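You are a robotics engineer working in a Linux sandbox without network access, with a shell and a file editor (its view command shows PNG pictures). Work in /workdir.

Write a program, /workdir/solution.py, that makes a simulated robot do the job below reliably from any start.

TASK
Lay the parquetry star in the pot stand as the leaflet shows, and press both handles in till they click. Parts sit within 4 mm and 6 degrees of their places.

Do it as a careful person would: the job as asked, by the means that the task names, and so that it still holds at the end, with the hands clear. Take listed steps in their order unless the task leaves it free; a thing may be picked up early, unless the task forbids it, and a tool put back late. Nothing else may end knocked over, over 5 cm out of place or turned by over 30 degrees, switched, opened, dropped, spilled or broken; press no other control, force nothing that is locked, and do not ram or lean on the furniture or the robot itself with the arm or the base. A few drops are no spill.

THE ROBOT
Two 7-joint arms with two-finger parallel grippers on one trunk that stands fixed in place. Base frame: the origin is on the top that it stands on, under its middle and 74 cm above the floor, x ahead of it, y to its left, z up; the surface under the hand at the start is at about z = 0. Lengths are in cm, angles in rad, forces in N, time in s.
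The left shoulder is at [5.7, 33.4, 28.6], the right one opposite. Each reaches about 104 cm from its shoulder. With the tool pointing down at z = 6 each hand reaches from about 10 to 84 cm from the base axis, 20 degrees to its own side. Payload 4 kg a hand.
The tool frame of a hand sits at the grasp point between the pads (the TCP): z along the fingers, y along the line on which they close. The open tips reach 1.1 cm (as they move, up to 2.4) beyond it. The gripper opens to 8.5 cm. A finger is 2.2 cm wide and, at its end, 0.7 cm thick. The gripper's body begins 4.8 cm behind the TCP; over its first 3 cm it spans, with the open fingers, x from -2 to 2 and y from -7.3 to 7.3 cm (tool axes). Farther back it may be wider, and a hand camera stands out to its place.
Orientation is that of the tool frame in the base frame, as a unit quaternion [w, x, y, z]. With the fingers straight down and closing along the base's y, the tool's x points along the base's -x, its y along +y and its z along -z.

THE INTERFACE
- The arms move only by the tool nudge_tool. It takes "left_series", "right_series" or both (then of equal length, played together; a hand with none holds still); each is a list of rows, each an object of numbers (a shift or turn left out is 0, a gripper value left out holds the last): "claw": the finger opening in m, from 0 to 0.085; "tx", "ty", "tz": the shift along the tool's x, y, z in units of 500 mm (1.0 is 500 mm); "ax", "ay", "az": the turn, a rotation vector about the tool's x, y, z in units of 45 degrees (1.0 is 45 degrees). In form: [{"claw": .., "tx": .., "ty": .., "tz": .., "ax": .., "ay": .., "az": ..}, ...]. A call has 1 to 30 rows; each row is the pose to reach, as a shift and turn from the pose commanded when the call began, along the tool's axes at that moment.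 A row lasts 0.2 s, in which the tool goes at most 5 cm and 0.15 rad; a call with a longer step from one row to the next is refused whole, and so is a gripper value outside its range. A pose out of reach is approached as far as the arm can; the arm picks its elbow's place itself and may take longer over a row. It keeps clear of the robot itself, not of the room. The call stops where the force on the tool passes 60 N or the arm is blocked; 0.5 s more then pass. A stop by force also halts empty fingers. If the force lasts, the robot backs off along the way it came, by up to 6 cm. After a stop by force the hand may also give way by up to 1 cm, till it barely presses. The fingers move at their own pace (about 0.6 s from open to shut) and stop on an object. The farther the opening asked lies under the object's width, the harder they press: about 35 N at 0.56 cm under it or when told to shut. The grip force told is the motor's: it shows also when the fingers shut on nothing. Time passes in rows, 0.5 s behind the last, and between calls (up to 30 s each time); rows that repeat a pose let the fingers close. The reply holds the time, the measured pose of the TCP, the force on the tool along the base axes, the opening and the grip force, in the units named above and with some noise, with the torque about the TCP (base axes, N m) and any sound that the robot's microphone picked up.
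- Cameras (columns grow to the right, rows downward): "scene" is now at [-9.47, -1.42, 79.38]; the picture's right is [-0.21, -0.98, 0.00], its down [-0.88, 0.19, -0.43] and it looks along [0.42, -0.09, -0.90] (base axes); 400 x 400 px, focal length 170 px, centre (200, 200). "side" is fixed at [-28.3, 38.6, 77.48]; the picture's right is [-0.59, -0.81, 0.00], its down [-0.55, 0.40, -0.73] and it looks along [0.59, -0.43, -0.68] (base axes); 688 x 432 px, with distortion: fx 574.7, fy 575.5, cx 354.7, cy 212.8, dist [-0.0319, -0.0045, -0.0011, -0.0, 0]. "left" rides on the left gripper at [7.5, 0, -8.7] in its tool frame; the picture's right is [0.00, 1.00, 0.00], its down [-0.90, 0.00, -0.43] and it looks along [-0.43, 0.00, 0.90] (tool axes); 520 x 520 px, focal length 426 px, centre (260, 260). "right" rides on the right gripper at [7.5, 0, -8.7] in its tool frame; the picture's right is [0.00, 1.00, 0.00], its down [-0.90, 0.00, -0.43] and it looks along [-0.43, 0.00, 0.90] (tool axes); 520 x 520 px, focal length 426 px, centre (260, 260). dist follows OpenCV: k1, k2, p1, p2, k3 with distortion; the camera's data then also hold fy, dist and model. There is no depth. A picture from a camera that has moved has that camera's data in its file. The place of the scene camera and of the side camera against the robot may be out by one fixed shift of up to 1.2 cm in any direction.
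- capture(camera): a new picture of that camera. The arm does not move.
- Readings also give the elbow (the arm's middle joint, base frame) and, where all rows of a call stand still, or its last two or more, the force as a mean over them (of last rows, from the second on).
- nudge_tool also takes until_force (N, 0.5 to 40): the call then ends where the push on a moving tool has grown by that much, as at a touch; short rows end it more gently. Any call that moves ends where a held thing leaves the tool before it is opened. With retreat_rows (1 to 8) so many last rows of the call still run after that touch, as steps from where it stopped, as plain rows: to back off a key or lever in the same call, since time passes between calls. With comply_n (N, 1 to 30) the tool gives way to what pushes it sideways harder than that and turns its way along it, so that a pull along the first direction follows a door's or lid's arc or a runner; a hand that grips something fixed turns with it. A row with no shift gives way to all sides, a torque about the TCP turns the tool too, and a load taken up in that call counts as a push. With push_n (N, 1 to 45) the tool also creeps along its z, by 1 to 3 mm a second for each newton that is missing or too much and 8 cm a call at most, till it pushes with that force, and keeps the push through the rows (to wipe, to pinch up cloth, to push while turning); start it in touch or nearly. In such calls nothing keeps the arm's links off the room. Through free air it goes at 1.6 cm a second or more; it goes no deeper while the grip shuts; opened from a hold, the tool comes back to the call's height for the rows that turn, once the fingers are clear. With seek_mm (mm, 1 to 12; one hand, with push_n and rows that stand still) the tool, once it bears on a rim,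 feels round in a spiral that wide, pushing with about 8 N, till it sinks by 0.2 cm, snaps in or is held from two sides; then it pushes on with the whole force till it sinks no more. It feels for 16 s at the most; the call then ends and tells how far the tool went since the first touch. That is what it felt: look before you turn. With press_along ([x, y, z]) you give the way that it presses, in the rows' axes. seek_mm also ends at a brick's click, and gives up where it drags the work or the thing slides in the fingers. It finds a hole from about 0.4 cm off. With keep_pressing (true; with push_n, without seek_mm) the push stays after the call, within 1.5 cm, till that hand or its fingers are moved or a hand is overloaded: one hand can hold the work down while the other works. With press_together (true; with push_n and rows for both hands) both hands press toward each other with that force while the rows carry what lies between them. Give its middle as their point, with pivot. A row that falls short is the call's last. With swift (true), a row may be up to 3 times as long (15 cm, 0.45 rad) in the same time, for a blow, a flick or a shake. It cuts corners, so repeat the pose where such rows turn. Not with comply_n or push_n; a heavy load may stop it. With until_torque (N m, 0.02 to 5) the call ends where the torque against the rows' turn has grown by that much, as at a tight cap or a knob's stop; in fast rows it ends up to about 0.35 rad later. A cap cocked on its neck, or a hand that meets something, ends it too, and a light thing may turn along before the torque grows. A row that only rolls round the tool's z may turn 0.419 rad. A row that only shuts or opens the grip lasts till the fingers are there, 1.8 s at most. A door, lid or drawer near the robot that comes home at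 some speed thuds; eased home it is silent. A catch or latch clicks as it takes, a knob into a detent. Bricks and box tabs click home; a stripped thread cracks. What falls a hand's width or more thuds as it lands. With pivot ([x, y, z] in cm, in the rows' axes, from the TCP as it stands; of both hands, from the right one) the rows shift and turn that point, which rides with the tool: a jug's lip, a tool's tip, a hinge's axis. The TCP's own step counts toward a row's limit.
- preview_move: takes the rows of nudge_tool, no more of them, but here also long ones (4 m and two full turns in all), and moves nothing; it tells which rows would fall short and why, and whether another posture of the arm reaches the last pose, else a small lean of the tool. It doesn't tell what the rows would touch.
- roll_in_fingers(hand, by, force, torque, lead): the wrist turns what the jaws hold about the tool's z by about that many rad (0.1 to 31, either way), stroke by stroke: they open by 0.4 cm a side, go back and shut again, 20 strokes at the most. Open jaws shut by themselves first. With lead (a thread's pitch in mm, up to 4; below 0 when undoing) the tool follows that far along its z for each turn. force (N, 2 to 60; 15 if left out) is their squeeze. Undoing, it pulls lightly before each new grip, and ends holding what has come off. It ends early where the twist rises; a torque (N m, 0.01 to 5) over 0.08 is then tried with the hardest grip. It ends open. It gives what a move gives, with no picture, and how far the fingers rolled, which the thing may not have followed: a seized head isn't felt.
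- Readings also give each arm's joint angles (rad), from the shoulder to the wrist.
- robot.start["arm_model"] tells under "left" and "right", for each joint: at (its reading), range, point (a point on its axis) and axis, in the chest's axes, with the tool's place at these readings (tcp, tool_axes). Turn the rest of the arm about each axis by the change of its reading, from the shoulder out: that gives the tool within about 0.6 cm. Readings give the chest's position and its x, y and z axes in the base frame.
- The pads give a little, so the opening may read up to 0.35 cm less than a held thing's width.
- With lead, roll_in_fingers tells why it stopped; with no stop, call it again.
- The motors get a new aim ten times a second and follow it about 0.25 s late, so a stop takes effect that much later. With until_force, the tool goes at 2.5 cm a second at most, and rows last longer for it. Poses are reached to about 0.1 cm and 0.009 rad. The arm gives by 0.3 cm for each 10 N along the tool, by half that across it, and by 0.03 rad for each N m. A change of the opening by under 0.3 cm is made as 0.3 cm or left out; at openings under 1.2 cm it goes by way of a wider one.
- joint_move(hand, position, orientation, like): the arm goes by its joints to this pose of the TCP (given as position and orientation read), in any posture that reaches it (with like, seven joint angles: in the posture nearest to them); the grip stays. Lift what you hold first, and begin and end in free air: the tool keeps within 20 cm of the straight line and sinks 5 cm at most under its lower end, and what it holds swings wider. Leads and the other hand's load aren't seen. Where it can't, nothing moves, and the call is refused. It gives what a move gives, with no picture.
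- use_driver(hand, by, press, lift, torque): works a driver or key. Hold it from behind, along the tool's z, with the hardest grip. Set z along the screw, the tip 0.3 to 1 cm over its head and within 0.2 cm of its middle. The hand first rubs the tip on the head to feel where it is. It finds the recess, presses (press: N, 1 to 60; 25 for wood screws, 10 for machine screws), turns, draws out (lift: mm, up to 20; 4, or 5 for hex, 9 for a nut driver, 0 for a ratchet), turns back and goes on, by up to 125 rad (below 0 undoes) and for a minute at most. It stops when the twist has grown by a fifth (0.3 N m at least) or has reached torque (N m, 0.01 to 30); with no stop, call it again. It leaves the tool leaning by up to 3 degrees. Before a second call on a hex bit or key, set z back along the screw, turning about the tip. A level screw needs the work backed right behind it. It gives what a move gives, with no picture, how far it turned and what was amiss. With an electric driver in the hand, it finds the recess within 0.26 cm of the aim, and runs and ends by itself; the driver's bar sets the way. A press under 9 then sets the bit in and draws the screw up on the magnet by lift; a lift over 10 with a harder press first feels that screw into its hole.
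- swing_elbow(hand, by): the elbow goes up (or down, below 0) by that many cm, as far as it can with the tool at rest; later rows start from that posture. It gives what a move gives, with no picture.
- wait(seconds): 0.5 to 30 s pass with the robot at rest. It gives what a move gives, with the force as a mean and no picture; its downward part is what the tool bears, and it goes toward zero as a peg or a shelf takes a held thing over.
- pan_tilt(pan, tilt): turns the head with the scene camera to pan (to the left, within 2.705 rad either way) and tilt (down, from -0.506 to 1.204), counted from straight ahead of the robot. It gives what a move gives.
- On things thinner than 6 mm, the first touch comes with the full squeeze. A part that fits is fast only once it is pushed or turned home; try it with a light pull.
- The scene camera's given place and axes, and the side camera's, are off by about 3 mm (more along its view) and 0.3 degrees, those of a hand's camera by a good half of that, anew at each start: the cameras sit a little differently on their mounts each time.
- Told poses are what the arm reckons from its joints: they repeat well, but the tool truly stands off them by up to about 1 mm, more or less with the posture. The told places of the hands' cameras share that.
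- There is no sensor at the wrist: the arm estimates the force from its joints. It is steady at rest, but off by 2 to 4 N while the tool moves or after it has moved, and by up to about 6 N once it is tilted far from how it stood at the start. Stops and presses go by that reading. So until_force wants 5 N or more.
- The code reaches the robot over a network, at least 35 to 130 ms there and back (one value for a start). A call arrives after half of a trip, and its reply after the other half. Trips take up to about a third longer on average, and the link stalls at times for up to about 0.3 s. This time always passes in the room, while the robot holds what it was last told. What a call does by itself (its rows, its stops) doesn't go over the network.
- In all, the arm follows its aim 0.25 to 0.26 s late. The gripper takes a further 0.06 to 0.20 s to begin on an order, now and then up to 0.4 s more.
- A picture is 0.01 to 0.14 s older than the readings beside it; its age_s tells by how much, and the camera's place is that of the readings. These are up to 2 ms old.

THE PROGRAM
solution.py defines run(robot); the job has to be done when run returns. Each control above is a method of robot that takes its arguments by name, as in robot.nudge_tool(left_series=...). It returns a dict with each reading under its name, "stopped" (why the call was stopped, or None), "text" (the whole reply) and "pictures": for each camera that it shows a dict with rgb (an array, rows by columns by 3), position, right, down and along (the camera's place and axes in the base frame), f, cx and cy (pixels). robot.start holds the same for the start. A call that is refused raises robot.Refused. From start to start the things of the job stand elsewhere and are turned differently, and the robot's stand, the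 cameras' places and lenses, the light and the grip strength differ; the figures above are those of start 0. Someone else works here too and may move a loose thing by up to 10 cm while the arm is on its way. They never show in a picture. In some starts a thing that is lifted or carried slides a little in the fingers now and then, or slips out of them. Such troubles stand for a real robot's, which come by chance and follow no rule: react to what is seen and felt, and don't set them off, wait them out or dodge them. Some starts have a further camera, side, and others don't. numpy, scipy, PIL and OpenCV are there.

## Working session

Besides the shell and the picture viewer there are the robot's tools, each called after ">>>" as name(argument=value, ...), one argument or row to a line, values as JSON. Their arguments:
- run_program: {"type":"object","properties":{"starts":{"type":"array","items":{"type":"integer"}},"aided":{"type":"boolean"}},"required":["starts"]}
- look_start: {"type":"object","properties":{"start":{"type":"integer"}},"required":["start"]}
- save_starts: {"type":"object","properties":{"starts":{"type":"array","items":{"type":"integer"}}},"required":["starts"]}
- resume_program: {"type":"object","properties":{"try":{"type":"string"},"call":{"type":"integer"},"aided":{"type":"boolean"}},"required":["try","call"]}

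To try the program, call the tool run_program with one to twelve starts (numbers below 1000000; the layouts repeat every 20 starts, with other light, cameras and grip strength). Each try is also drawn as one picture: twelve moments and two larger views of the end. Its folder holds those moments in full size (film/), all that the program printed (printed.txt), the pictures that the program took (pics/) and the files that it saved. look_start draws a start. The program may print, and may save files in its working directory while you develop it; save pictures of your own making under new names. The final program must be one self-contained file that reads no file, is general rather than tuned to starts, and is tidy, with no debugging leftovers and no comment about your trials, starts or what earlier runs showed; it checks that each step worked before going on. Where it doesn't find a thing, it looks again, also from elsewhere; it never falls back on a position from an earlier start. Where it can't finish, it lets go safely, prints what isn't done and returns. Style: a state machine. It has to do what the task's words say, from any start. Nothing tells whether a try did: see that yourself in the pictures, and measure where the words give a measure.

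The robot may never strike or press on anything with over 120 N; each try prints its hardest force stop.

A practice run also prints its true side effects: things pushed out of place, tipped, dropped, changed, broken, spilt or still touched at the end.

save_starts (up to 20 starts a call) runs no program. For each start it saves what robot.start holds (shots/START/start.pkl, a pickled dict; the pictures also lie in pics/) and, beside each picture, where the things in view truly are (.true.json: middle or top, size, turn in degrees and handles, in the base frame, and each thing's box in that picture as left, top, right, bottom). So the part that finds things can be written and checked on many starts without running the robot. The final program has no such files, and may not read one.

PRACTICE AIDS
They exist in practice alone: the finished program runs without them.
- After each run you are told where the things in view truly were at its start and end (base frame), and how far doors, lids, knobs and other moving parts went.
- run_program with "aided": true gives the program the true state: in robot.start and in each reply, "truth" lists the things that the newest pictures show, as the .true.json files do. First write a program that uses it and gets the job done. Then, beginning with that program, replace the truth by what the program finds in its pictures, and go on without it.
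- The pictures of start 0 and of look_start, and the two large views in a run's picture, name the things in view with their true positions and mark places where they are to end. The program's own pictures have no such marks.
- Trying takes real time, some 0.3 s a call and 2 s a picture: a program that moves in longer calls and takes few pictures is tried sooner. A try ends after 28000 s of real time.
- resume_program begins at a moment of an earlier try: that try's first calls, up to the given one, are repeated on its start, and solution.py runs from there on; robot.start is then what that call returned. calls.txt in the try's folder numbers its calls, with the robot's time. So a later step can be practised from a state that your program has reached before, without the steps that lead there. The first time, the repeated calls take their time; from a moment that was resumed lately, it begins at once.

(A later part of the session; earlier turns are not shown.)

```bash
cd /workdir && cat src/plan.py src/dbg.py lg.sh
```

```text
# ---------------------------------------------------------------- choosing grips and places

class Grip:
    """A way to hold a part: the tool's pose in the part's frame, and the finger openings."""

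    def __init__(self, tool, width, opening, cost=0.0, fits=True):
        self.tool, self.width, self.opening, self.cost = tool, width, opening, cost
        self.fits = fits


def tile_grips():
    """By the top of two opposite sides, so that the finger tips stay above the tiles already laid;
    or deeper and aslant, only to move a tile that is hard to reach."""
    grips, reach = [], finger_reach(TILE_WIDTH)
    for yaw in rad([30, -30, 150, -150]):
        for slide, depth, opening, cost in ((0, 0.5, 4.7, 0), (0, 0.5, 4.1, 0.5), (0, 0.35, 4.3, 1.5),
                                            (0.7, 0.5, 4.1, 2), (-0.7, 0.5, 4.1, 2)):
            grips.append(Grip(hand_down(slide * heading(yaw) + (reach - depth) * UP, yaw), TILE_WIDTH, opening, cost))
        for pitch in rad([-30, -18, 18, 30]):
            tool = hand_down((abs(np.sin(pitch)) - 0.95) * UP, yaw, pitch).backed(reach)
            grips.append(Grip(tool, TILE_WIDTH, 4.6, fits=False))
    return grips


def handle_grips():
    """By the bar's ends, which leaves the pegs in view to be fitted; or in other ways, only to move it."""
    grips = []
    for side in (0, np.pi):
        for slant in (52, 61, 70):
            R = hand_down([0, 0, 0], side, -rad(slant)).R
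            tool = Pose(-R @ [0.5, 0, finger_reach(BAR_LENGTH) - 0.22], R)
            grips.append(Grip(tool, BAR_LENGTH, 8.3, abs(slant - 61) / 60))
        for slant, offset in itertools.product(rad([0, 35, 80, 95, 110, 125, 140]), (0.5, -0.5)):
            R = hand_down([0, 0, 0], side, -slant).R
            grips.append(Grip(Pose(-R @ [offset, 0, finger_reach(BAR_LENGTH) - 0.25], R), BAR_LENGTH, 8.2, 1.6, fits=False))
        for slant, pitch, (depth, opening) in itertools.product(
                rad([0, 50, -50, 70, -70, 90, -90, 110, -110, 130, -130]), rad([0, -22, 22]), ((0.4, 2.8), (0.2, 2.2))):
            R = rot_y(slant) @ hand_down([0, 0, 0], side + np.pi / 2, pitch).R
            tool = Pose(-R[:, 2] * (finger_reach(BAR_WIDTH) - depth + 0.7 * abs(pitch)), R)
            grips.append(Grip(tool, BAR_WIDTH, opening, 2 - 4 * depth + 2 * abs(pitch), fits=False))
    return grips


TILE_GRIPS, HANDLE_GRIPS = tile_grips(), handle_grips()


class Task:
    """One part's trip: the arm, the grip, and its place in the stand or a spot to put it down."""

    def __init__(self, cost, arm, thing, grip, place=None, goal=None):
        self.cost, self.arm, self.thing, self.grip, self.place, self.goal = cost, arm, thing, grip, place, goal
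        self.hold = self.taken = grip.tool.inverse()
        self.origin = thing.pose

    def grasp(self):
        return self.thing.pose @ self.grip.tool

    def tool_for(self, pose):
        """The tool's pose that puts the held part at this pose."""
        return pose @ self.hold.inverse()


class Shove:
    """A push with shut fingers, from one tool pose to another, that moves a part into the open."""

    def __init__(self, cost, arm, thing, start, end):
        self.cost, self.arm, self.thing, self.start, self.end = cost, arm, thing, start, end


class Planner:
    FAILURE_LIMIT = 9

    def __init__(self, scene, arms):
        self.scene, self.arms = scene, arms
        self.refused = set()
        self.busy = None

    def strain(self, arm, tool):
        return max(arm.strain(tool), arm.strain(tool.moved(5 * UP)))

    def graspable(self, thing, grip, room):
        """Whether the hand has room to come in and shut."""
        tool = thing.pose @ grip.tool
        way_in = [tool.backed(d)(hand_points(grip.opening + 0.3)) for d in (0, 1, 3, 6)]
        return room.gap(tool(hand_points(grip.width)), 0.1) > 0 and room.gap(np.vstack(way_in), 0.1) > 0.06

    def grasps(self, thing, room, to_fit=False):
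        """The tasks, without a goal yet, by which the part can be taken up; the best first."""
        tasks = []
        for grip in HANDLE_GRIPS if thing.is_handle else TILE_GRIPS:
            tool = thing.pose @ grip.tool
            lean = np.pi - tool.tilt
            if lean < rad(75 if thing.is_handle and grip.fits else 42) and (grip.fits or not to_fit):
                cost = grip.cost + (0 if grip.fits else 2 * lean)
                tasks += [Task(cost + self.strain(arm, tool) + (arm is thing.failed_arm), arm, thing, grip)
                          for arm in self.arms if (arm, thing, grip) not in self.refused]
        return (task for task in sorted(tasks, key=lambda task: task.cost)
                if task.cost < np.inf and self.graspable(thing, task.grip, room))

    def fittings(self, task, places, room):
        """The ways in which the task's grip can bring its part to one of the places."""
        ways = []
        for place in places if task.grip.fits else ():
            for pose in (place.pose, place.pose @ HALF_TURN):
                goal = self.scene.stand @ pose
                tool = task.tool_for(goal.moved((0 if task.thing.is_handle else 0.8) * UP))
                strain = self.strain(task.arm, tool)
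                if (strain < np.inf and (task.arm, place, round(tool.yaw)) not in self.refused
                        and room.gap(tool(hand_points(task.grip.opening)), 0.2) > 0.1):
                    ways.append(Task(task.cost + strain, task.arm, task.thing, task.grip, place, pose))
        return ways

    def direct(self, things, places):
        """The best task that brings one of the parts to one of the places; places with few ways go first."""
        ways = []
        for thing in things:
            room = self.scene.room(without=thing)
            for task in self.grasps(thing, room, to_fit=True):
                if any(way.thing is thing and way.arm is task.arm and way.cost < task.cost - 0.3 for way in ways):
                    continue
                task.cost += (3 * thing.failures + 0.01 * flat_distance(thing.pose.p, self.scene.stand.p)
                              + 0.4 * (task.arm is not self.busy))
                ways += self.fittings(task, places, room)
        arms = {place: len({way.arm for way in ways if way.place is place}) for place in places}
        return min(ways, key=lambda way: way.cost + 1.5 * arms[way.place], default=None)

    def spots(self, near, room):
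        """Free, level spots on the board or the table, the nearest first."""
        points = lattice((14, 46), (-48, 48), (0, 0), 2) + [0, self.scene.board.p[1], 0]
        patch = ring(np.vstack([polygon(4.7, 12), polygon(2.6, 6), polygon(0.5, 3)]), 0.0)[:, 0]
        tried = []
        for p in sorted(points, key=lambda p: flat_distance(p, near)):
            if any(flat_distance(p, other) < 3.5 for other in tried):
                continue
            levels = self.scene.level(p + patch)
            if np.ptp(levels) == 0 and levels[0] <= BOARD_TOP and room.gap(p + patch + (levels[0] + 0.8) * UP) > 0.7:
                tried.append(p)
                yield p + levels[0] * UP

    def rests(self, task, p, room):
        """The poses in which the task's part can be put down on the spot, each with its cost."""
        for yaw in rad(np.arange(0, 360, 45)):
            if task.thing.is_handle:
                poses = [Pose(p + 0.65 * UP, rot_z(yaw) @ rot_y(side * np.pi / 2)) for side in (-1, 1)]
                goal = min(poses, key=lambda pose: task.tool_for(pose).R[2, 2])
            else:
                goal = Pose(p + TILE_THICKNESS * UP, rot_z(yaw))
            tool = task.tool_for(goal.moved(0.2 * UP))
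            cost = self.strain(task.arm, tool)
            if cost < 1.5 and room.gap(tool(hand_points(task.grip.width + 0.8)), 0.1) > 0.05:
                yield cost, goal

    def resting_poses(self, task):
        """The easiest pose on each of the nearest free spots."""
        room = self.scene.room(without=task.thing)
        for p in itertools.islice(self.spots(task.thing.pose.p, room), 0, 20, 4):
            yield from (goal for _, goal in sorted(self.rests(task, p, room), key=lambda pair: pair[0])[:1])

    def set_aside(self, task, places):
        """The task with a free spot for its goal, from which the part can then be brought to one of the places."""
        thing, room, ways = task.thing, self.scene.room(without=task.thing), []
        for count, p in enumerate(self.spots(thing.pose.p, room)):
            for cost, goal in self.rests(task, p, room):
                onward = [way.cost for first in self.grasps(Thing(thing.kind, goal), room, to_fit=True)
                          for way in self.fittings(first, places, room)] if places else []
                if onward or not places:
                    ways.append((cost + min(onward, default=0) + 0.1 * count, goal))
            if ways and min(cost for cost, _ in ways) < 0.6 + 0.3 * count:
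                break
        if not ways:
            return None
        return Task(task.cost, task.arm, thing, task.grip, goal=min(ways, key=lambda way: way[0])[1])

    def detour(self, things, places):
        """A task that moves one of the parts to where it can be taken better."""
        for thing in sorted(things, key=lambda thing: thing.failures):
            for task in itertools.islice(self.grasps(thing, self.scene.room(without=thing)), 3):
                aside = self.set_aside(task, places)
                if aside:
                    return aside
        return None

    def shove(self, thing):
        """The push that leaves the part most in the open, or None."""
        scene, room, fingers = self.scene, self.scene.room(without=thing), hand_points(0.0)
        points, middle = thing.pose(thing.points()), thing.pose(thing.middle)
        body = thing.pose(thing.middle + 0.85 * thing.body) + 0.15 * UP
        around = ring(polygon(4.8, 16), 0.0)[:, 0] + (points[:, 2].min() + 0.5) * UP
        shoves = []
        for yaw, length, arm in itertools.product(rad(np.arange(0, 360, 15)), (1.5, 3.0), self.arms):
            way = heading(yaw)
            along, across, _ = ((points - middle) @ rot_z(yaw)).T
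            front = np.abs(across) < 1.2
            if not front.any() or room.gap(np.vstack([body + t * length * way for t in (0.3, 0.6, 1)]), 0.1) < 0:
                continue
            for z in np.arange(max(points[front, 2].max() - 1.0, 0.25), points[front, 2].max() - 0.3, 0.15):
                p = middle * [1, 1, 0] + (along[front & (points[:, 2] > z)].min() - 0.7) * way + (z + finger_reach(0)) * UP
                touch = min((hand_down(p, yaw + side) for side in (np.pi / 2, -np.pi / 2)), key=arm.strain)
                start, end = touch.moved(-0.7 * way), touch.moved(length * way)
                if room.gap(np.vstack([pose(fingers) for pose in (start, touch, touch.moved(length / 2 * way), end)]), 0.2) > 0.15:
                    target = (middle + length * way) * [1, 1, 0]
                    crowded = np.mean([room.gap((target + spot)[None], 0.1) < 0 for spot in around])
                    cost = (4 * crowded + 2 * scene.level(target) / STAND_TOP + 0.3 * max(arm.strain(start), arm.strain(end))
                            + 0.02 * flat_distance(target, scene.board.p) - 3 * abs(way @ thing.pose.R[:, 2]))
                    shoves.append(Shove(cost + 2 * ((arm, thing, "shove") in self.refused), arm, thing, start, end))
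                    break
        return min((shove for shove in shoves if shove.cost < np.inf), key=lambda shove: shove.cost, default=None)

    def wanted(self):
        """The loose parts to deal with now: any that lie on the stand, else those of the step that is due."""
        scene = self.scene
        things = [thing for thing in scene.loose if thing.failures < self.FAILURE_LIMIT]
        return ([thing for thing in things if scene.over_stand(thing)]
                or [thing for thing in things if thing.kind == scene.open_places()[0].kind])

    def next_task(self):
        things, places = self.wanted(), self.scene.open_places()
        if any(self.scene.over_stand(thing) for thing in things):
            fitting = len(things) == 1 and things[0].kind == places[0].kind
            return (fitting and self.direct(things, places)) or self.detour(things, [])
        return self.direct(things, places) or self.detour(things, places)

    def make_room(self, thing):
        """A task that takes one of the part's neighbours away."""
        return self.detour([other for other in self.scene.loose
                            if other is not thing and flat_distance(thing.pose.p, other.pose.p) < 7], [])


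import pickle, time, traceback
np.set_printoptions(precision=2, suppress=True, linewidth=200)
LOG, LOOKS, PERCH = [], [], False
class Spy:
    def __init__(s, r): s.r = r; s.start = r.start; s.Refused = r.Refused; s.n = 0; s.truth = []; s.t = 0; s.events = []
    def __getattr__(s, n):
        def f(**k):
            s.n += 1
            try: d = getattr(s.r, n)(**k)
            except s.Refused as e:
                LOG.append(f'    [{s.n}] {n} REFUSED {str(e)[:160]}'); raise
            T = d.get('truth')
            if T is not None: s.truth = T.get('things', []) if isinstance(T, dict) else T
            s.t = d.get('time_s', s.t)
            if n == 'preview_move':
                if 'short' in d['text']: LOG.append(f'    [{s.n}] preview {d["text"][:260]!r}')
            elif n == 'joint_move': LOG.append(f'    [{s.n}] joint_move {d.get("stopped")} dq {np.abs(np.array(d[k["hand"] + "_joint angles"]) - k["like"]).max():.2f}')
            elif d.get('stopped') or d.get('heard'): LOG.append(f'    [{s.n}] {n} stopped={d.get("stopped")} heard={d.get("heard")} F={d.get("left_force")} {d.get("right_force")}')
            return d
        return f
def terr(spy, kind, pose):
    P = pose([0, 0, -1.7 if kind == 'handle' else -.65]); T = [t for t in spy.truth if kind in t['name']]
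    if not T: return ''
    t = min(T, key=lambda t: flat_distance(P, t['centre']))
    yaw = np.degrees(pose.yaw if kind != 'handle' else np.arctan2(pose.R[1, 1], pose.R[0, 1]) + np.pi / 2)
    return f"err {P - t['centre']} yaw {wrap(yaw - t['yaw'], 180):.1f} tilt {np.degrees(pose.tilt):.1f}/{t['tilt']}"
def run(robot):
    spy = Spy(robot); job = Job(spy); cur = ['']; t0 = time.time()
    for arm in job.arms:
        def look(arm=arm, old=arm.look):
            v = old(); LOOKS.append(dict(n=spy.n, side=arm.side, tool=(arm.pose.p, arm.pose.R), width=arm.width, state=cur[0], truth=spy.truth, cam=np.array(v.picture['position']),
                kind=job.task and job.task.thing.kind, pose=job.task and (job.task.thing.pose.p, job.task.thing.pose.R), hold=job.task and (job.task.hold.p, job.task.hold.R),
                stand=job.scene.stand and (job.scene.stand.p, job.scene.stand.R), filled=[p.filled for p in job.scene.places], place=job.task and job.task.place and job.scene.places.index(job.task.place),
                taken=job.task and (job.task.taken.p, job.task.taken.R), cplace=job.place and job.scene.places.index(job.place))); return v
        arm.look = look
        def settle(reply, goal, arm=arm, old=arm.settle):
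            ok = old(reply, goal)
            if not ok and not arm.stopped: LOG.append(f'    [{spy.n}] short {arm.side} {arm.pose.p - goal.p} {np.linalg.norm(rotvec(arm.pose.R @ goal.R.T)):.3f} q {arm.joints}')
            return ok
        arm.settle = settle
    names = [n for n in 'retract correct survey choose approach refuse search pick lost carry align put_aside lay withdraw check insert press review inspect regain_stand nudge feel relocate shove'.split() if hasattr(job, n)]
    for n in names:
        def st(n=n, old=getattr(job, n)):
            cur[0] = n; c0 = time.process_time(); job.note = job.scene.note = ''; k = len(LOG); n0 = spy.n
            nxt = old(); t = job.task; info = ''
            if n == 'survey': info = ' '.join(f'{k}:{sum(x.kind == k for x in job.scene.loose)}' for k in ORDER)
            elif n == 'choose' and t and nxt.__name__ == 'approach': info = f'{t.thing.kind} {t.thing.pose.p} {t.arm.side} w{t.grip.width}/{t.grip.opening} cost {t.cost:.1f} -> {job.scene.places.index(t.place) if t.place else t.goal.p} q3 {t.arm.joints[2]:.2f}'
            elif n in ('search', 'shove'): info = ' '.join(f'{x.kind} {x.pose.p} {terr(spy, x.kind, x.pose)}' for x in job.scene.loose if flat_distance(x.pose.p, job.thing.pose.p) < 6)
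            elif n in ('approach', 'align'): info = terr(spy, t.thing.kind, t.thing.pose)
            if n in ('align', 'lay', 'insert'): d = t.hold @ t.grip.tool; info += f' hold {t.hold.p - t.grip.tool.inverse().p} {np.degrees(rotvec(d.R))} stand {job.scene.stand.p} {np.degrees(job.scene.stand.yaw):.1f}'
            if n in ('check', 'feel'): info = terr(spy, job.place.kind, job.scene.stand @ job.place.pose)
            if n == 'inspect': info = ''.join('.ftD'[int(p.filled) + int(p.true) + int(p.home)] for p in job.scene.places) + str([(x.kind, x.pose.p) for x in job.scene.loose if job.scene.over_stand(x)])
            LOG.insert(k, f'{n0:4d} {spy.t:5.0f}s {n}>{nxt.__name__} {info} {job.note}{job.scene.note} cpu {time.process_time() - c0:.1f}')
            return nxt
        st.__name__ = n; setattr(job, n, st)
    if PERCH:
        old_lay = job.lay; rng = np.random.default_rng(int(robot.start['left_position'][0] * 100))
        def lay():
            t = job.task
            if t.thing.kind == 'red' and not t.thing.failures:
                o = unit(t.goal.p * [1, 1, 0]); t.goal = t.goal.moved(rng.uniform(.1, .45) * o + rng.uniform(-.2, .2) * np.cross(UP, o))
            return old_lay()
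        job.lay = lay
    job.STEP_LIMIT = 260
    try: job.run()
    except Exception: LOG.append(traceback.format_exc()); print(LOG[-1][-700:])
    open('log.txt', 'w').write('\n'.join(LOG) + '\n')
    S = job.scene; pk = lambda p: p and (p.p, p.R)
    pickle.dump(dict(looks=LOOKS, cams={a.side: (pk(a.mount), a.tint) for a in job.arms}, board=pk(S.board), leaflet=pk(S.leaflet)), open('looks.pkl', 'wb'))
    from collections import Counter
    print(f'{spy.t:.0f}s sim {time.time() - t0:.0f}s real', {k: v for k, v in Counter(l.split()[2].split('>')[0] for l in LOG if l[:4].strip().isdigit()).items() if k not in ('choose', 'carry', 'align', 'check')})
#!/bin/sh
# lg.sh RUN [from-call] [lines]: the unusual lines of a log
for d in runs/$1*; do echo "== $d"; awk -v f=${2:-0} '/^ *[0-9]+ +[0-9]+s/{n=$1} n>=f' $d/log.txt | grep -vE 'approach>pick|pick>carry|carry>align|align>(lay|insert)|lay>check|choose>(approach|feel|nudge|press|inspect)|check>choose|feel>choose' | sed -E 's/ cpu .*//; s/hand would fall short: row [0-9, ]*//; s/\(1 is at the shoulder\)//; s/; the commanded pose.*//; s/stopped=stopped in //; s/the force on the tool changed by as much as was asked/touch/' | cut -c1-150 | head -${3:-25}; done
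```

```bash
cd /workdir && cat src/job.py
```

```text
# ---------------------------------------------------------------- the job

class Job:
    """A state machine: each state is a method that returns the next state."""

    STEP_LIMIT, SURVEY_LIMIT, BUMP_LIMIT = 420, 7, 3

    def __init__(self, robot):
        self.robot = robot
        self.arms = [Arm(robot, side) for side in ("left", "right")]
        self.scene = Scene(self.arms)
        self.planner = Planner(self.scene, self.arms)
        self.task = self.thing = self.place = None
        self.holding = self.inspected = self.way_is_free = False
        self.surveys = self.bumps = 0

    def run(self):
        state = self.retract
        for _ in range(self.STEP_LIMIT):
            if state == self.finish or self.bumps >= self.BUMP_LIMIT:
                break
            try:
                state = state()
            except self.robot.Refused:
                state = self.put_aside if self.holding else self.survey
        self.finish()

    # ------------------------------------------------------------ moving about

    def park(self, arm):
        side = np.sign(arm.shoulder[1])
        pose = hand_down(arm.shoulder * [1, 1, 0] + 28 * heading(side * rad(72)) + 32 * UP, side * rad(30))
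        if np.linalg.norm(arm.pose.p - pose.p) > 3:
            self.travel(arm, pose, claw=OPEN, lowest=32)
        return np.linalg.norm(arm.pose.p - pose.p) < 6

    def travel(self, arm, goal, claw=None, lowest=0.0):
        """Goes to the goal over everything that is in the way, as low as that allows."""
        if arm is self.planner.busy and not self.way_is_free:
            return False
        points = hand_points(max(arm.width, claw or 0))
        if self.holding and arm is self.task.arm:
            points = np.vstack([points, self.task.hold(self.task.thing.points())])
        if abs(arm.joints[2]) > 0.6:
            arm.raise_elbow()
        way = arm.way_to(goal)
        for height in np.arange(max(lowest, min(way[0].p[2], goal.p[2])), 42, 1.0):
            raised = [arm.lifted(pose, height) for pose in way]
            if self.clear(raised, points, 0.9):
                whole = [arm.lifted(way[0], min(height, 14)), *raised, arm.lifted(goal, min(height, 14)), goal]
                if arm.keeps_wrist(raised) and arm.can_follow(whole):
                    return self.unhindered(arm, arm.follow(whole, claw=claw) or arm.catch_up(goal))
                break
        return self.unhindered(arm, self.swing(arm, goal, points, claw, lowest))

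    def unhindered(self, arm, arrived):
        self.bumps += bool(not arrived and arm.stopped and "left the tool" not in arm.stopped)
        return arrived

    def swing(self, arm, goal, points, claw, lowest):
        """Goes to the goal by the joints, higher up, where a straight way would lock the wrist."""
        for height in np.arange(max(lowest, 16), 42, 5.0):
            start, end = arm.lifted(arm.aim, height), arm.lifted(goal, height)
            rise, descent = [arm.lifted(arm.aim, 14), start], [arm.lifted(goal, 14), goal]
            if arm.strain(end) == np.inf or not (arm.can_follow(rise) and arm.follow(rise, claw=claw)):
                continue
            way = [arm.tool_at(joints) for joints in np.linspace(arm.joints, arm.posture(end), 25)]
            if max(map(arm.overreach, way)) < 1.5 and self.clear(way, points, 2.9) and arm.swing_to(end):
                return arm.can_follow(descent) and arm.follow(descent)
        return False

    def clear(self, way, points, margin):
        """Whether the way passes over all that is known, and over the stand wherever that may be by now."""
        if self.scene.stand is None:
            return min(pose.p[2] for pose in way) >= 28
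        swept = np.vstack([pose(points) for pose in way])
        return swept[:, 2].min() > 3.1 + margin and self.scene.room().gap(swept) > margin

    def take_over(self, arm):
        """Gets the other arm out of this one's way."""
        self.planner.busy = arm
        self.way_is_free = all(self.park(other) for other in self.arms if other is not arm)

    def overview(self, arm, p, height, count=2):
        """Views of the point from above, with the hand turned another way for each."""
        views, room, yaw = [], self.scene.room(), arm.aim.yaw
        for z, turned in itertools.product((height, height + 8), rad([0, 40, -40, 80, -80, 120, -120, 160, -160])):
            pose = hand_down(p * [1, 1, 0] + z * UP, yaw + turned)
            if (len(views) < count and all(abs(wrap(pose.yaw - view.tool.yaw)) > rad(70) for view in views)
                    and arm.strain(pose) < 1.2 and room.gap(pose(hand_points(OPEN))) > 1
                    and self.travel(arm, pose, claw=None if self.holding else OPEN)):
                views.append(arm.look())
        return views

    def take_best(self, poses):
        """The arm and the pose, of those given, that go together best; the other arm makes way."""
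        arm, pose = min(itertools.product(self.arms, poses),
                        key=lambda pair: pair[0].strain(pair[1]) + 0.4 * (pair[0] is not self.planner.busy))
        self.take_over(arm)
        return arm, pose

    def arm_over(self, p):
        return self.take_best([hand_down(p * [1, 1, 0] + 14 * UP, yaw) for yaw in rad([0, 60, -60])])[0]

    # ------------------------------------------------------------ states

    def retract(self):
        """Draws both hands in, level, so that the arms can rise without meeting the shelf."""
        for arm in self.arms:
            p = np.minimum(arm.aim.p, [34, np.inf, np.inf])
            arm.move(Pose(p, rot_z(arm.bearing(p) - arm.bearing(arm.aim.p)) @ arm.aim.R))
        return self.survey

    def survey(self):
        """Sweeps both hand cameras over the table and finds everything on it."""
        scene = self.scene
        if self.surveys == self.SURVEY_LIMIT:
            return self.finish
        shift = np.array([(0, 0, 0), (4, 8, -2), (-3, -5, -3), (5, 3, 0)][self.surveys % 4])
        self.surveys += 1
        self.planner.refused.clear()
        views = []
        for arm, stations in zip(self.arms, ((52, 36, 20, 4), (-58, -42, -26, -10))):
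            self.take_over(arm)
            own = [arm.look() for y in stations
                   if self.travel(arm, hand_down(shift + (37, y, 33), 0.0, rad(-15)), claw=OPEN, lowest=33)]
            if arm.tint is None:
                mount, match = camera_mount(own) if len(own) > 2 else (None, 0)
                if match < 0.6:
                    return self.survey
                arm.mount, arm.tint = mount, board_tint(own)
                own = [view.corrected(arm.mount, arm.tint) for view in own]
            views += own
        scene.board = scene.board or find_board(views)
        scene.leaflet = scene.leaflet or (scene.board and find_leaflet(views, scene.board))
        stand = scene.leaflet and find_stand(views, scene.stand.yaw if scene.stand else 0.0)
        if not stand:
            return self.survey
        scene.stand = stand.pose
        scene.scan(views)
        return self.inspect if any(scene.over_stand(thing) for thing in scene.loose) else self.choose

    def choose(self):
        scene = self.scene
        for place in scene.places:
            if place.filled and not (place.true and place.home) and place.tries < 4:
                self.place = place
                return self.press if place.kind == "handle" else self.feel if place.true else self.correct
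        places = scene.open_places()
        if not places or (places[0].kind == "handle" and len(places) == 2 and not self.inspected):
            return self.finish if self.inspected else self.inspect
        self.task = self.planner.next_task()
        if self.task:
            return self.approach
        self.thing = min(self.planner.wanted(), key=lambda thing: thing.failures, default=None)
        if self.thing is None:
            return self.survey
        self.thing.fail(0.5)
        return self.shove if self.thing.seen_closely else self.search

    def approach(self):
        """Looks at the part closely from two sides, since it may have been moved."""
        task, scene = self.task, self.scene
        arm, thing, grasp = task.arm, task.thing, task.grasp()
        self.thing = thing
        self.take_over(arm)
        room = scene.room()
        outward = heading(arm.bearing(grasp.p))
        aside = [grasp.backed(9).moved(2 * UP + 6 * s * way) for way in (thing.pose.R[:, 1] * [1, 1, 0], outward) for s in (1, -1)]
        first = min(aside, key=lambda pose: arm.strain(pose) + 9 * (room.gap(pose(hand_points(OPEN))) < 1.5)
                    + 0.5 * aside.index(pose))
        if not self.travel(arm, first, claw=OPEN):
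            return self.refuse
        views = [arm.look()]
        if not self.travel(arm, grasp.backed(5), claw=max(task.grip.opening, 6.0)):
            return self.refuse
        views.append(arm.look())
        scene.scan(views)
        if thing not in scene.loose:
            thing.fail(1.0, arm)
            return self.search
        usable = self.planner.graspable(thing, task.grip, scene.room(without=thing)) and arm.strain(task.grasp()) < np.inf
        shift = np.linalg.norm(task.grasp().p - grasp.p) + 5 * np.linalg.norm(rotvec(task.grasp().R @ grasp.R.T))
        if usable and shift < 3.5:
            return self.pick
        thing.fail(0.2)
        return self.choose

    def refuse(self):
        """Notes a grip that the arm could not get to."""
        self.planner.refused.add((self.task.arm, self.task.thing, self.task.grip))
        self.task.thing.fail(0.3, self.task.arm)
        return self.choose

    def search(self):
        """Looks around where a part was last, after it has been moved, has slipped or can't be taken."""
        scene, p = self.scene, self.thing.pose.p
        views = self.overview(self.arm_over(p), p, 19.0, count=3)
        if not views:
            return self.survey
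        scene.refit_stand(views)
        scene.scan(views)
        for thing in scene.loose:
            thing.seen_closely = flat_distance(thing.pose.p, p) < 6
        return self.inspect if flat_distance(p, scene.stand.p) < 15 else self.choose

    def shove(self):
        """Pushes a part that no grip fits into the open, or else takes a neighbour away."""
        shove = self.planner.shove(self.thing)
        if shove is None or self.thing.failures % 3 >= 2:
            self.task = self.planner.make_room(self.thing)
            if self.task or shove is None:
                return self.approach if self.task else self.survey
        arm = shove.arm
        self.take_over(arm)
        if not self.travel(arm, shove.start.moved(3.5 * UP), claw=0):
            self.planner.refused.add((arm, self.thing, "shove"))
            return self.choose
        arm.grip(0)
        if arm.move(shove.start, until_force=7, step=1.0):
            arm.move(shove.end, until_force=10, step=0.5)
            arm.move(arm.aim.moved(0.5 * unit(shove.start.p - shove.end.p)))
        arm.move(arm.aim.moved(4 * UP))
        return self.search

    def inspect(self):
        """Looks over the whole stand: what lies in each place, and whether anything lies astray."""
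        scene = self.scene
        views = self.overview(self.arm_over(scene.stand.p), scene.stand.p, 15.0, count=3)
        if len(views) < 2 or not scene.refit_stand(views):
            return self.survey
        for place in scene.places:
            if place.kind != "handle":
                scene.judge(place, views)
        scene.scan(views)
        self.inspected = True
        return self.choose

    def pick(self):
        task = self.task
        arm, grip, grasp = task.arm, task.grip, task.grasp()
        task.origin = task.thing.pose
        if not (arm.move(grasp.backed(2.5), claw=grip.opening) and arm.can_follow([grasp])):
            return self.refuse
        if arm.move_exactly(grasp, [0, 0, 2], 0.06, until_force=12):
            arm.grip(grip.width - 0.6)
            self.holding = abs(arm.width - grip.width) < 0.3
            self.note = f"width {arm.width:.2f}/{grip.width}"
            task.hold = task.taken = Pose((arm.pose.inverse() @ task.thing.pose).p * [1, 0, 1], task.hold.R)
        if self.holding and arm.move(arm.aim.moved(2.5 * UP), step=1.0) and self.still_held():
            self.scene.loose.remove(task.thing)
            return self.carry if task.place else self.put_aside
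        task.thing.fail(1.0, arm)
        self.let_go(grip.opening)
        return self.search

    def still_held(self):
        arm = self.task.arm
        self.task.thing.pose = arm.pose @ self.task.hold
        return abs(arm.width - self.task.grip.width) < 0.3

    def let_go(self, opening):
        arm = self.task.arm
        arm.grip(opening)
        self.holding = False
        arm.move(arm.aim.backed(4), step=1.5)

    def lost(self):
        """The part has left the fingers."""
        self.still_held()
        self.holding = False
        self.scene.missing.append(self.task.thing)
        self.task.arm.move(self.task.arm.aim.moved(3 * UP))
        return self.search

    def measure_hold(self, view):
        """Finds how the part sits in the fingers, as it was taken or slid since, and tells whether it is there."""
        task = self.task

        def fit(sigma, reaches):
            guess = view.tool @ task.taken
            if task.thing.is_handle:
                return fit_handle(guess, [view], sigma, view.tool.R, reaches)
            return fit_model(guess, [view], tile_edges, sigma, view.tool.R, reaches)

        best = fit((0.1, 0.03, 0.04, 0.008, 0.1 if task.thing.is_handle else 0.012, 0.008), (10, 5, 3))
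        slid = fit((0.4, 0.04, 0.3, 0.015, 0.15, 0.01), (30, 12, 5, 3))
        self.note = f"hold match {best.match:.2f} {slid.match:.2f}"
        if slid.match > max(0.55, best.match + 0.15):
            best, task.taken = slid, view.tool.inverse() @ slid.pose
        if best.match > 0.55:
            task.hold = view.tool.inverse() @ best.pose
        return self.still_held() and best.match > 0.55

    def carry(self):
        task = self.task
        arm, goal = task.arm, self.scene.stand @ task.goal
        hover = task.tool_for(goal.moved((2.6 if not task.thing.is_handle else 2.8) * UP))
        arrived = self.travel(arm, hover)
        if not self.still_held():
            return self.lost
        if not arrived:
            self.planner.refused.add((arm, task.place, round(hover.yaw)))
            return self.put_aside
        return self.align

    def align(self):
        """Sees the held part and the stand in one picture."""
        task, scene = self.task, self.scene
        view = task.arm.look()
        if not self.measure_hold(view):
            return self.put_aside if self.still_held() else self.lost
        if not scene.refit_stand([view], task.thing.solids()):
            return self.regain_stand
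        tool = task.tool_for(scene.stand @ task.goal)
        if np.linalg.norm(rotvec(task.hold.R @ task.grip.tool.R)) > 0.2 or task.arm.strain(tool) == np.inf:
            return self.put_aside
        return self.insert if task.thing.is_handle else self.lay

    def regain_stand(self):
        """Looks for the stand from higher up, with the part still in the hand."""
        task, scene = self.task, self.scene
        task.thing.fail(0.5, task.arm)
        views = self.overview(task.arm, scene.stand.p, 26.0)
        if not self.still_held():
            return self.lost
        return self.carry if task.thing.failures % 1.5 < 1 and scene.relocate_stand(views) else self.put_aside

    def put_aside(self):
        """Sets the held part down on a free spot, or else back where it was."""
        task, scene = self.task, self.scene
        arm = task.arm
        if task.place:
            task.thing.fail(0.5, task.arm)
        goals = itertools.chain([] if task.place else [task.goal], self.planner.resting_poses(task), [task.origin])
        for goal in itertools.islice(goals, 6):
            arrived = self.travel(arm, task.tool_for(goal.moved(2.5 * UP)))
            if not self.still_held():
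                return self.lost
            if arrived:
                self.measure_hold(arm.look())
                arm.move(task.tool_for(goal.moved(0.1 * UP)), until_force=7)
                self.still_held()
                self.let_go(min(OPEN, task.grip.width + 1.0))
                scene.loose.append(task.thing)
                return self.choose
        return self.finish

    def lay(self):
        """Lowers the tile a little outside its place, slides it in against its neighbours and lets it go."""
        task, scene = self.task, self.scene
        arm, opening = task.arm, TILE_WIDTH + 0.7
        outward = unit(scene.stand.R @ task.goal.p * [1, 1, 0]) * (task.thing.kind != "cream")
        over_rim = (STAND_DEPTH + 0.15) * UP
        if not arm.move(task.tool_for((scene.stand @ task.goal).moved(over_rim + 0.9 * outward)), until_force=8):
            return self.withdraw
        view = arm.look()
        if not self.measure_hold(view):
            return self.withdraw
        scene.refit_stand([view], task.thing.solids(), slack=0.1)
        goal, room = scene.stand @ task.goal, scene.room()
        fingers = np.vstack([hand_points(TILE_WIDTH), hand_points(opening)])
        drop = next((z for z in np.arange(0.08, 1.1, 0.02) if room.gap(task.tool_for(goal.moved(z * UP))(fingers)) > 0.14), None)
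        if drop is None:
            return self.withdraw
        level = max(drop, over_rim[2]) * UP
        if not (arm.follow([task.tool_for(goal.moved(level + d * outward)) for d in (0.9, 0)], step=0.3)
                and arm.move_exactly(task.tool_for(goal.moved(drop * UP)), task.hold.p, step=0.3)):
            return self.withdraw
        if not self.still_held():
            return self.lost
        self.let_go(opening)
        self.place, task.place.home = task.place, False
        return self.check

    def withdraw(self):
        """Lifts the part off its place after a try that did not work."""
        task = self.task
        task.arm.move(task.arm.aim.moved(2.5 * UP), step=1.0)
        if not self.still_held():
            return self.lost
        task.thing.fail(0.5, task.arm)
        return self.align if task.thing.failures % 1.5 < 1 else self.put_aside

    def check(self):
        """Looks from two sides whether the tile has dropped into its place."""
        scene, place = self.scene, self.place
        p = (scene.stand @ place.pose).p
        views = self.overview(self.planner.busy, p, 11.0)
        self.inspected = False
        place.filled = True
        if len(views) < 2 or not scene.refit_stand(views):
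            return self.inspect
        scene.judge(place, views)
        return self.choose if place.filled else self.inspect

    def correct(self):
        """Takes a tile that lies off its place to lay it again, where there is room for the fingers."""
        scene, place = self.scene, self.place
        place.filled = False
        thing = Thing(place.kind, place.seen)
        task = self.planner.direct([thing], [place]) if place.tries < 2 else None
        if not task:
            place.filled = True
            return self.nudge
        place.tries += 1
        scene.loose.append(thing)
        return self.choose

    def feel(self):
        """Presses lightly on the tile's outer part, which seats it and tells whether it is down."""
        scene, place = self.scene, self.place
        outward = unit(place.pose.p * [1, 1, 0])
        p = place.pose.p + (0.6 if place.kind == "red" else 1.2) * outward + finger_reach(0) * UP
        p = scene.stand(p) + (STAND_TOP - scene.stand.p[2]) * UP
        arm, touch = self.take_best([hand_down(p, self.planner.busy.aim.yaw + turned) for turned in rad([0, 60, -60, 180])])
        if not self.travel(arm, touch.moved(1.5 * UP), claw=0):
            place.tries += 1
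            return self.choose
        arm.grip(0)
        arm.move(touch.moved(-0.2 * UP), step=0.3, hold=2)
        place.home = arm.pose.p[2] - p[2] < 0.2
        self.note = f"high {arm.pose.p[2] - p[2]:.2f} F {arm.force}"
        arm.move(touch.moved(2 * UP), step=1.0)
        return self.choose if place.home else self.nudge

    def nudge(self):
        """Pushes a tile that rests on the rim or lies askew toward the middle, by its outer corner."""
        scene, place = self.scene, self.place
        place.tries += 1
        outward = unit(place.pose.p * [1, 1, 0])
        corner = (place.pose(ring(TILE, 0.0)[:, 0]) @ outward).max()
        p = (corner + 1.1 - 0.06 * place.tries) * outward + (finger_reach(0) + 0.2) * UP
        yaw = np.arctan2(outward[1], outward[0])
        arm, end = self.take_best([scene.stand @ hand_down(p, yaw + turned) for turned in (0, np.pi)])
        start = end.moved(1.0 * scene.stand.R @ outward)
        if self.travel(arm, start.moved(3 * UP), claw=0) and arm.move(start, until_force=7, step=1.0):
            arm.move(end, until_force=10, step=0.15)
            arm.move(start, step=0.5)
        arm.move(arm.aim.moved(3 * UP))
        return self.check

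    def insert(self):
        """Feeds the handle's pegs into the holes of a tab."""
        task, scene = self.task, self.scene
        arm, pegs = task.arm, [0, 0, -PEG_END]
        arm.heard = ""
        seat, free = scene.stand @ task.goal, PEG_END - COLLAR
        for offset in [np.zeros(3), *ring(polygon(0.13, 5), 0.0)[:, 0]]:
            tool = task.tool_for(seat.moved(offset))
            if not arm.move_exactly(tool.moved((free + 0.25) * UP), task.hold(pegs), step=0.5):
                return self.withdraw
            arm.move(tool.moved(0.1 * UP), until_force=6, step=0.15)
            if not self.still_held():
                return self.lost
            if task.thing.pose.p[2] - seat.p[2] < 0.5:
                break
        else:
            return self.withdraw
        self.let_go(OPEN)
        task.place.filled = task.place.true = True
        task.place.home, task.place.tries = arm.heard_click(), 0
        return self.choose

    def press(self):
        """Presses on the middle of a handle's bar with shut fingers, ever harder till it clicks."""
        scene, place = self.scene, self.place
        place.tries += 1
        self.inspected = False
        seat = scene.stand @ place.pose
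        arm, above = self.take_best([seat @ hand_down(9 * UP, yaw) for yaw in (0, np.pi)])
        if not self.travel(arm, above, claw=OPEN):
            return self.choose
        view = arm.look()
        scene.refit_stand([view])
        seat = scene.stand @ place.pose
        fit = fit_handle(seat, [view], (0.1, 0.1, 0.15, 0.03, 0.03, 0.02))
        if fit.match < 0.55 or np.linalg.norm(fit.pose.p - seat.p) > 0.6:
            place.filled = False
            return self.survey
        touch = Pose(fit.pose.p + (finger_reach(0) + BAR_WIDTH / 2) * UP, above.R)
        arm.heard = ""
        arm.move(touch.moved(1.5 * UP), claw=0, hold=4)
        rest = arm.force[2]
        arm.move(touch.moved(-0.5 * UP), until_force=6, step=0.2)
        pushed = arm.aim
        for _ in range(14):
            place.home = arm.heard_click()
            if place.home or abs(arm.force[2] - rest) > 50 or touch.p[2] - arm.pose.p[2] > 0.8:
                break
            arm.aim, pushed = pushed, pushed.moved(-0.2 * UP)
            arm.move(pushed, hold=1)
        arm.move(touch.moved(4 * UP), step=1.0)
        return self.choose

    def finish(self):
        if self.holding:
            self.task.arm.move(self.task.arm.aim.moved(-self.task.arm.aim.p[2] * UP), until_force=7)
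            self.let_go(OPEN)
        for arm in self.arms:
            self.park(arm)
        places = self.scene.places
        missing = [f"{sum(p.kind == kind and not p.filled for p in places)} {kind} not in place"
                   for kind in ORDER if any(p.kind == kind and not p.filled for p in places)]
        missing += ["a handle did not click" if p.kind == "handle" else f"a {p.kind} tile does not lie true"
                    for p in places if p.filled and not (p.true and p.home)]
        print("Not done: " + "; ".join(missing) if missing else "The star is laid and both handles have clicked.")


def run(robot):
    Job(robot).run()
```

```bash
cd /workdir && cat u4.py u5.py rp.py ed.py; ls runs; nproc
```

```text
from rp import *
import sys
from multiprocessing import Pool
def groups(R):
    G=[];
    for L in R.looks:
        if L['state'] in('survey','approach','search','inspect'):
            if G and G[-1][-1]['state']==L['state'] and L['n']-G[-1][-1]['n']<=(8 if L['state']=='survey' else 4) and R.looks.index(L)-1==R.looks.index(G[-1][-1]) and len(G[-1])<(8 if L['state']=='survey' else 3 if L['state']=='inspect' else 2): G[-1].append(L)
            else: G.append([L])
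    return G
def one(a):
    name,k=a; R=Run(name); R.looks=[dict(L,i=i) for i,L in enumerate(R.looks)]
    class Eq(dict):
        def __eq__(s,o): return s['i']==o['i']
    R.looks=[Eq(L) for L in R.looks]; G=groups(R)
    if k is None: return len(G)
    g=G[k]; V=[R.view(L) for L in g]; nxt=R.looks[min(g[-1]['i']+1,len(R.looks)-1)]
    S=R.scene(g[-1] if g[-1]['stand'] else nxt); t0=time.time()
    T={}
    for L in g:
        for t in L['truth']:
            if 'diamond' in t['name'] or 'handle' in t['name']: T[(t['name'],round(t['centre'][0]),round(t['centre'][1]))]=t
    T=list(T.values()); P=S.find_parts(V,[]); out=[]; errs=[]
    for p in P:
        c=p.pose([0,0,-1.7 if p.is_handle else -.65]); C=[t for t in T if p.kind in t['name'] and flat_distance(c,t['centre'])<2.5]
        if not C: out.append(f'PHANTOM {p.kind} {c} {p.terms}'); continue
        t=min(C,key=lambda t:flat_distance(c,t['centre'])); e=c-t['centre']; dt=np.degrees(p.pose.tilt)-t['tilt']; t['hit']=1
        errs.append((p.terms[0],p.is_handle))
        if max(v.shows(p.pose(p.points())) for v in V)<.9 and g[0]["state"]!="survey": continue
        if np.abs(e).max()>(.5 if p.is_handle or g[0]['state']=='survey' else .35) or abs(dt)>(9 if p.is_handle else 5): out.append(f'BAD {p.kind} {e} tilt {np.degrees(p.pose.tilt):.0f}/{t["tilt"]} {p.terms}')
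    for t in T:
        c=np.array(t['centre']); pts=c+3*np.array([heading(a) for a in range(6)])
        if 'hit' not in t and max(v.shows(pts) for v in V)>.9 and not any(flat_distance(c,x.pose.p)<1 for x in S.laid()): out.append(f'MISS {t["name"]} {c} tilt {t["tilt"]}')
    return name,g[0]['n'],g[0]['state'],out,errs,time.time()-t0
if __name__=='__main__':
    cv2.setNumThreads(1)
    with Pool(os.cpu_count()) as p:
        names=sys.argv[1:]; N=p.map(one,[(n,None) for n in names]); res=p.map(one,[(n,k) for n,c in zip(names,N) for k in range(c)],1)
    lines=[f'{n} {c} {s} {o}'.replace('np.float64','') for n,c,s,out,e,t in res for o in out]
    print('\n'.join(lines[:45])); E=np.array([x for r in res for x in r[4]])
    print(len(res),'groups',len(lines),'issues; tile scores',np.percentile(E[E[:,1]==0,0],[0,2,10,50]),'handles',np.percentile(E[E[:,1]==1,0],[0,10,50]),'time',np.percentile([r[5] for r in res],[50,90,100]))
from rp import *
import sys
def dbg(name,n,cnt,P,r=190,scale=1.5):
    R=Run(name); Ls=[L for L in R.looks if L['n']>=n][:cnt]; V=[R.view(L) for L in Ls]; S=R.scene(Ls[-1]); seen=[]
    old=S.rate
    def rate(thing,*a):
        s=old(thing,*a)
        if flat_distance(thing.pose.p,P)<4: seen.append((round(s,2),thing.kind,thing.pose.p,round(np.degrees(thing.pose.tilt)),tuple(map(float,S.terms))))
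        return s
    S.rate=rate; parts=S.find_parts(V,[])
    print(name,n); [print('  ',*x) for x in sorted(seen,key=lambda x:-x[0])[:4]]
    return [draw(v,[(outline(t,v),(0,255,0)) for t in parts],scale=scale,crop=(np.array(P,float),r)) for v in V]
if __name__=='__main__':
    R=Run('014_start9'); c=[t['centre'] for t in R.at(69)['truth'] if 'cream' in t['name']]; print(c)
    a=dbg('014_start9',69,2,[32,-12.1,2])+dbg('014_start9',69,2,c[0])
    b=dbg('014_start9',654,2,[32.1,41,1])+dbg('014_start9',615,8,[28.3,-29.7,1.6])[5:7]
    cv2.imwrite('v/a.png',np.vstack([np.hstack(a),np.hstack(b)]))
from lib import *
class FakeArm:
    def __init__(s,y): s.shoulder=np.array([5.7,y,28.6])
class Run:
    def __init__(s,name):
        s.dir=glob.glob(f'/workdir/runs/{name}*')[0]; s.D=pickle.load(open(s.dir+'/looks.pkl','rb')); s.looks=s.D['looks']
        F=sorted((f for f in glob.glob(s.dir+'/pics/*.png') if ('left' in f or 'right' in f) and '/000_' not in f),key=lambda f:int(os.path.basename(f).split('_')[0]))
        assert len(F)==len(s.looks),(len(F),len(s.looks))
        for f,L in zip(F,s.looks): L['file']=f
    def view(s,L):
        m,t=s.D['cams'][L['side']]
        c=load(L['file'])
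        v=View(c,Pose(*L['tool']),L['width'],Pose(*m),t); v.raw=c['rgb']; v.L=L; return v
    def at(s,n): return [L for L in s.looks if L['n']==n][0]
    def scene(s,L):
        S=Scene([FakeArm(33.4),FakeArm(-33.4)]); S.board=Pose(*s.D['board']); S.leaflet=Pose(*s.D['leaflet']); S.stand=L['stand'] and Pose(*L['stand'])
        for p,f in zip(S.places,L['filled']): p.filled=f
        return S
class FakeRobot:
    def __init__(s,n=16): s.start=pickle.load(open(f'/workdir/shots/{n}/start.pkl','rb')); s.start.setdefault('stopped',None)
def arms(n=16):
    r=FakeRobot(n); return [Arm(r,h) for h in ('left','right')]
def outline(t,v):
    eye=t.pose.inverse()(v.camera.p)
    return t.pose(silhouette(HANDLE,eye) if t.is_handle else tile_edges(eye))
def show(R,looks,P,r=200,scale=1.6,rescan=True):
    V=[R.view(L) for L in looks]; S=R.scene(looks[-1])
    if rescan: S.scan(V); print([(t.kind,t.pose.p,round(np.degrees(t.pose.tilt))) for t in S.loose])
    return [draw(v,[(outline(t,v),(0,255,0)) for t in S.loose],scale=scale,crop=(np.array(P,float),r)) for v in V]
def rng(R,a,b): return [L for L in R.looks if a<=L['n']<=b]
def sub(p,a,b,n=1):
    p='/workdir/src/'+p; s=open(p).read(); assert s.count(a)>=1,(p,a); open(p,'w').write(s.replace(a,b) if n==0 else s.replace(a,b,n))
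def between(p,a,b,new):
    p='/workdir/src/'+p; s=open(p).read(); i=s.index(a); j=s.index(b,i) if b else len(s); open(p,'w').write(s[:i]+new+s[j:])
002_start16
003_start0
004_start17
005_start16
006_start16
007_start101
007_start104
007_start106
007_start109
007_start112
007_start114
007_start117
007_start119
008_start16
009_start16
010_start16
011_start16
012_start0
012_start16
013_start0
013_start16
013_start17
014_start0
014_start1
014_start6
014_start9
015_start1
015_start6
016_start201
016_start202
016_start203
016_start206
016_start209
016_start214
017_start202
018_start204
018_start205
018_start207
018_start208
018_start210
018_start211
018_start212
018_start213
2
```

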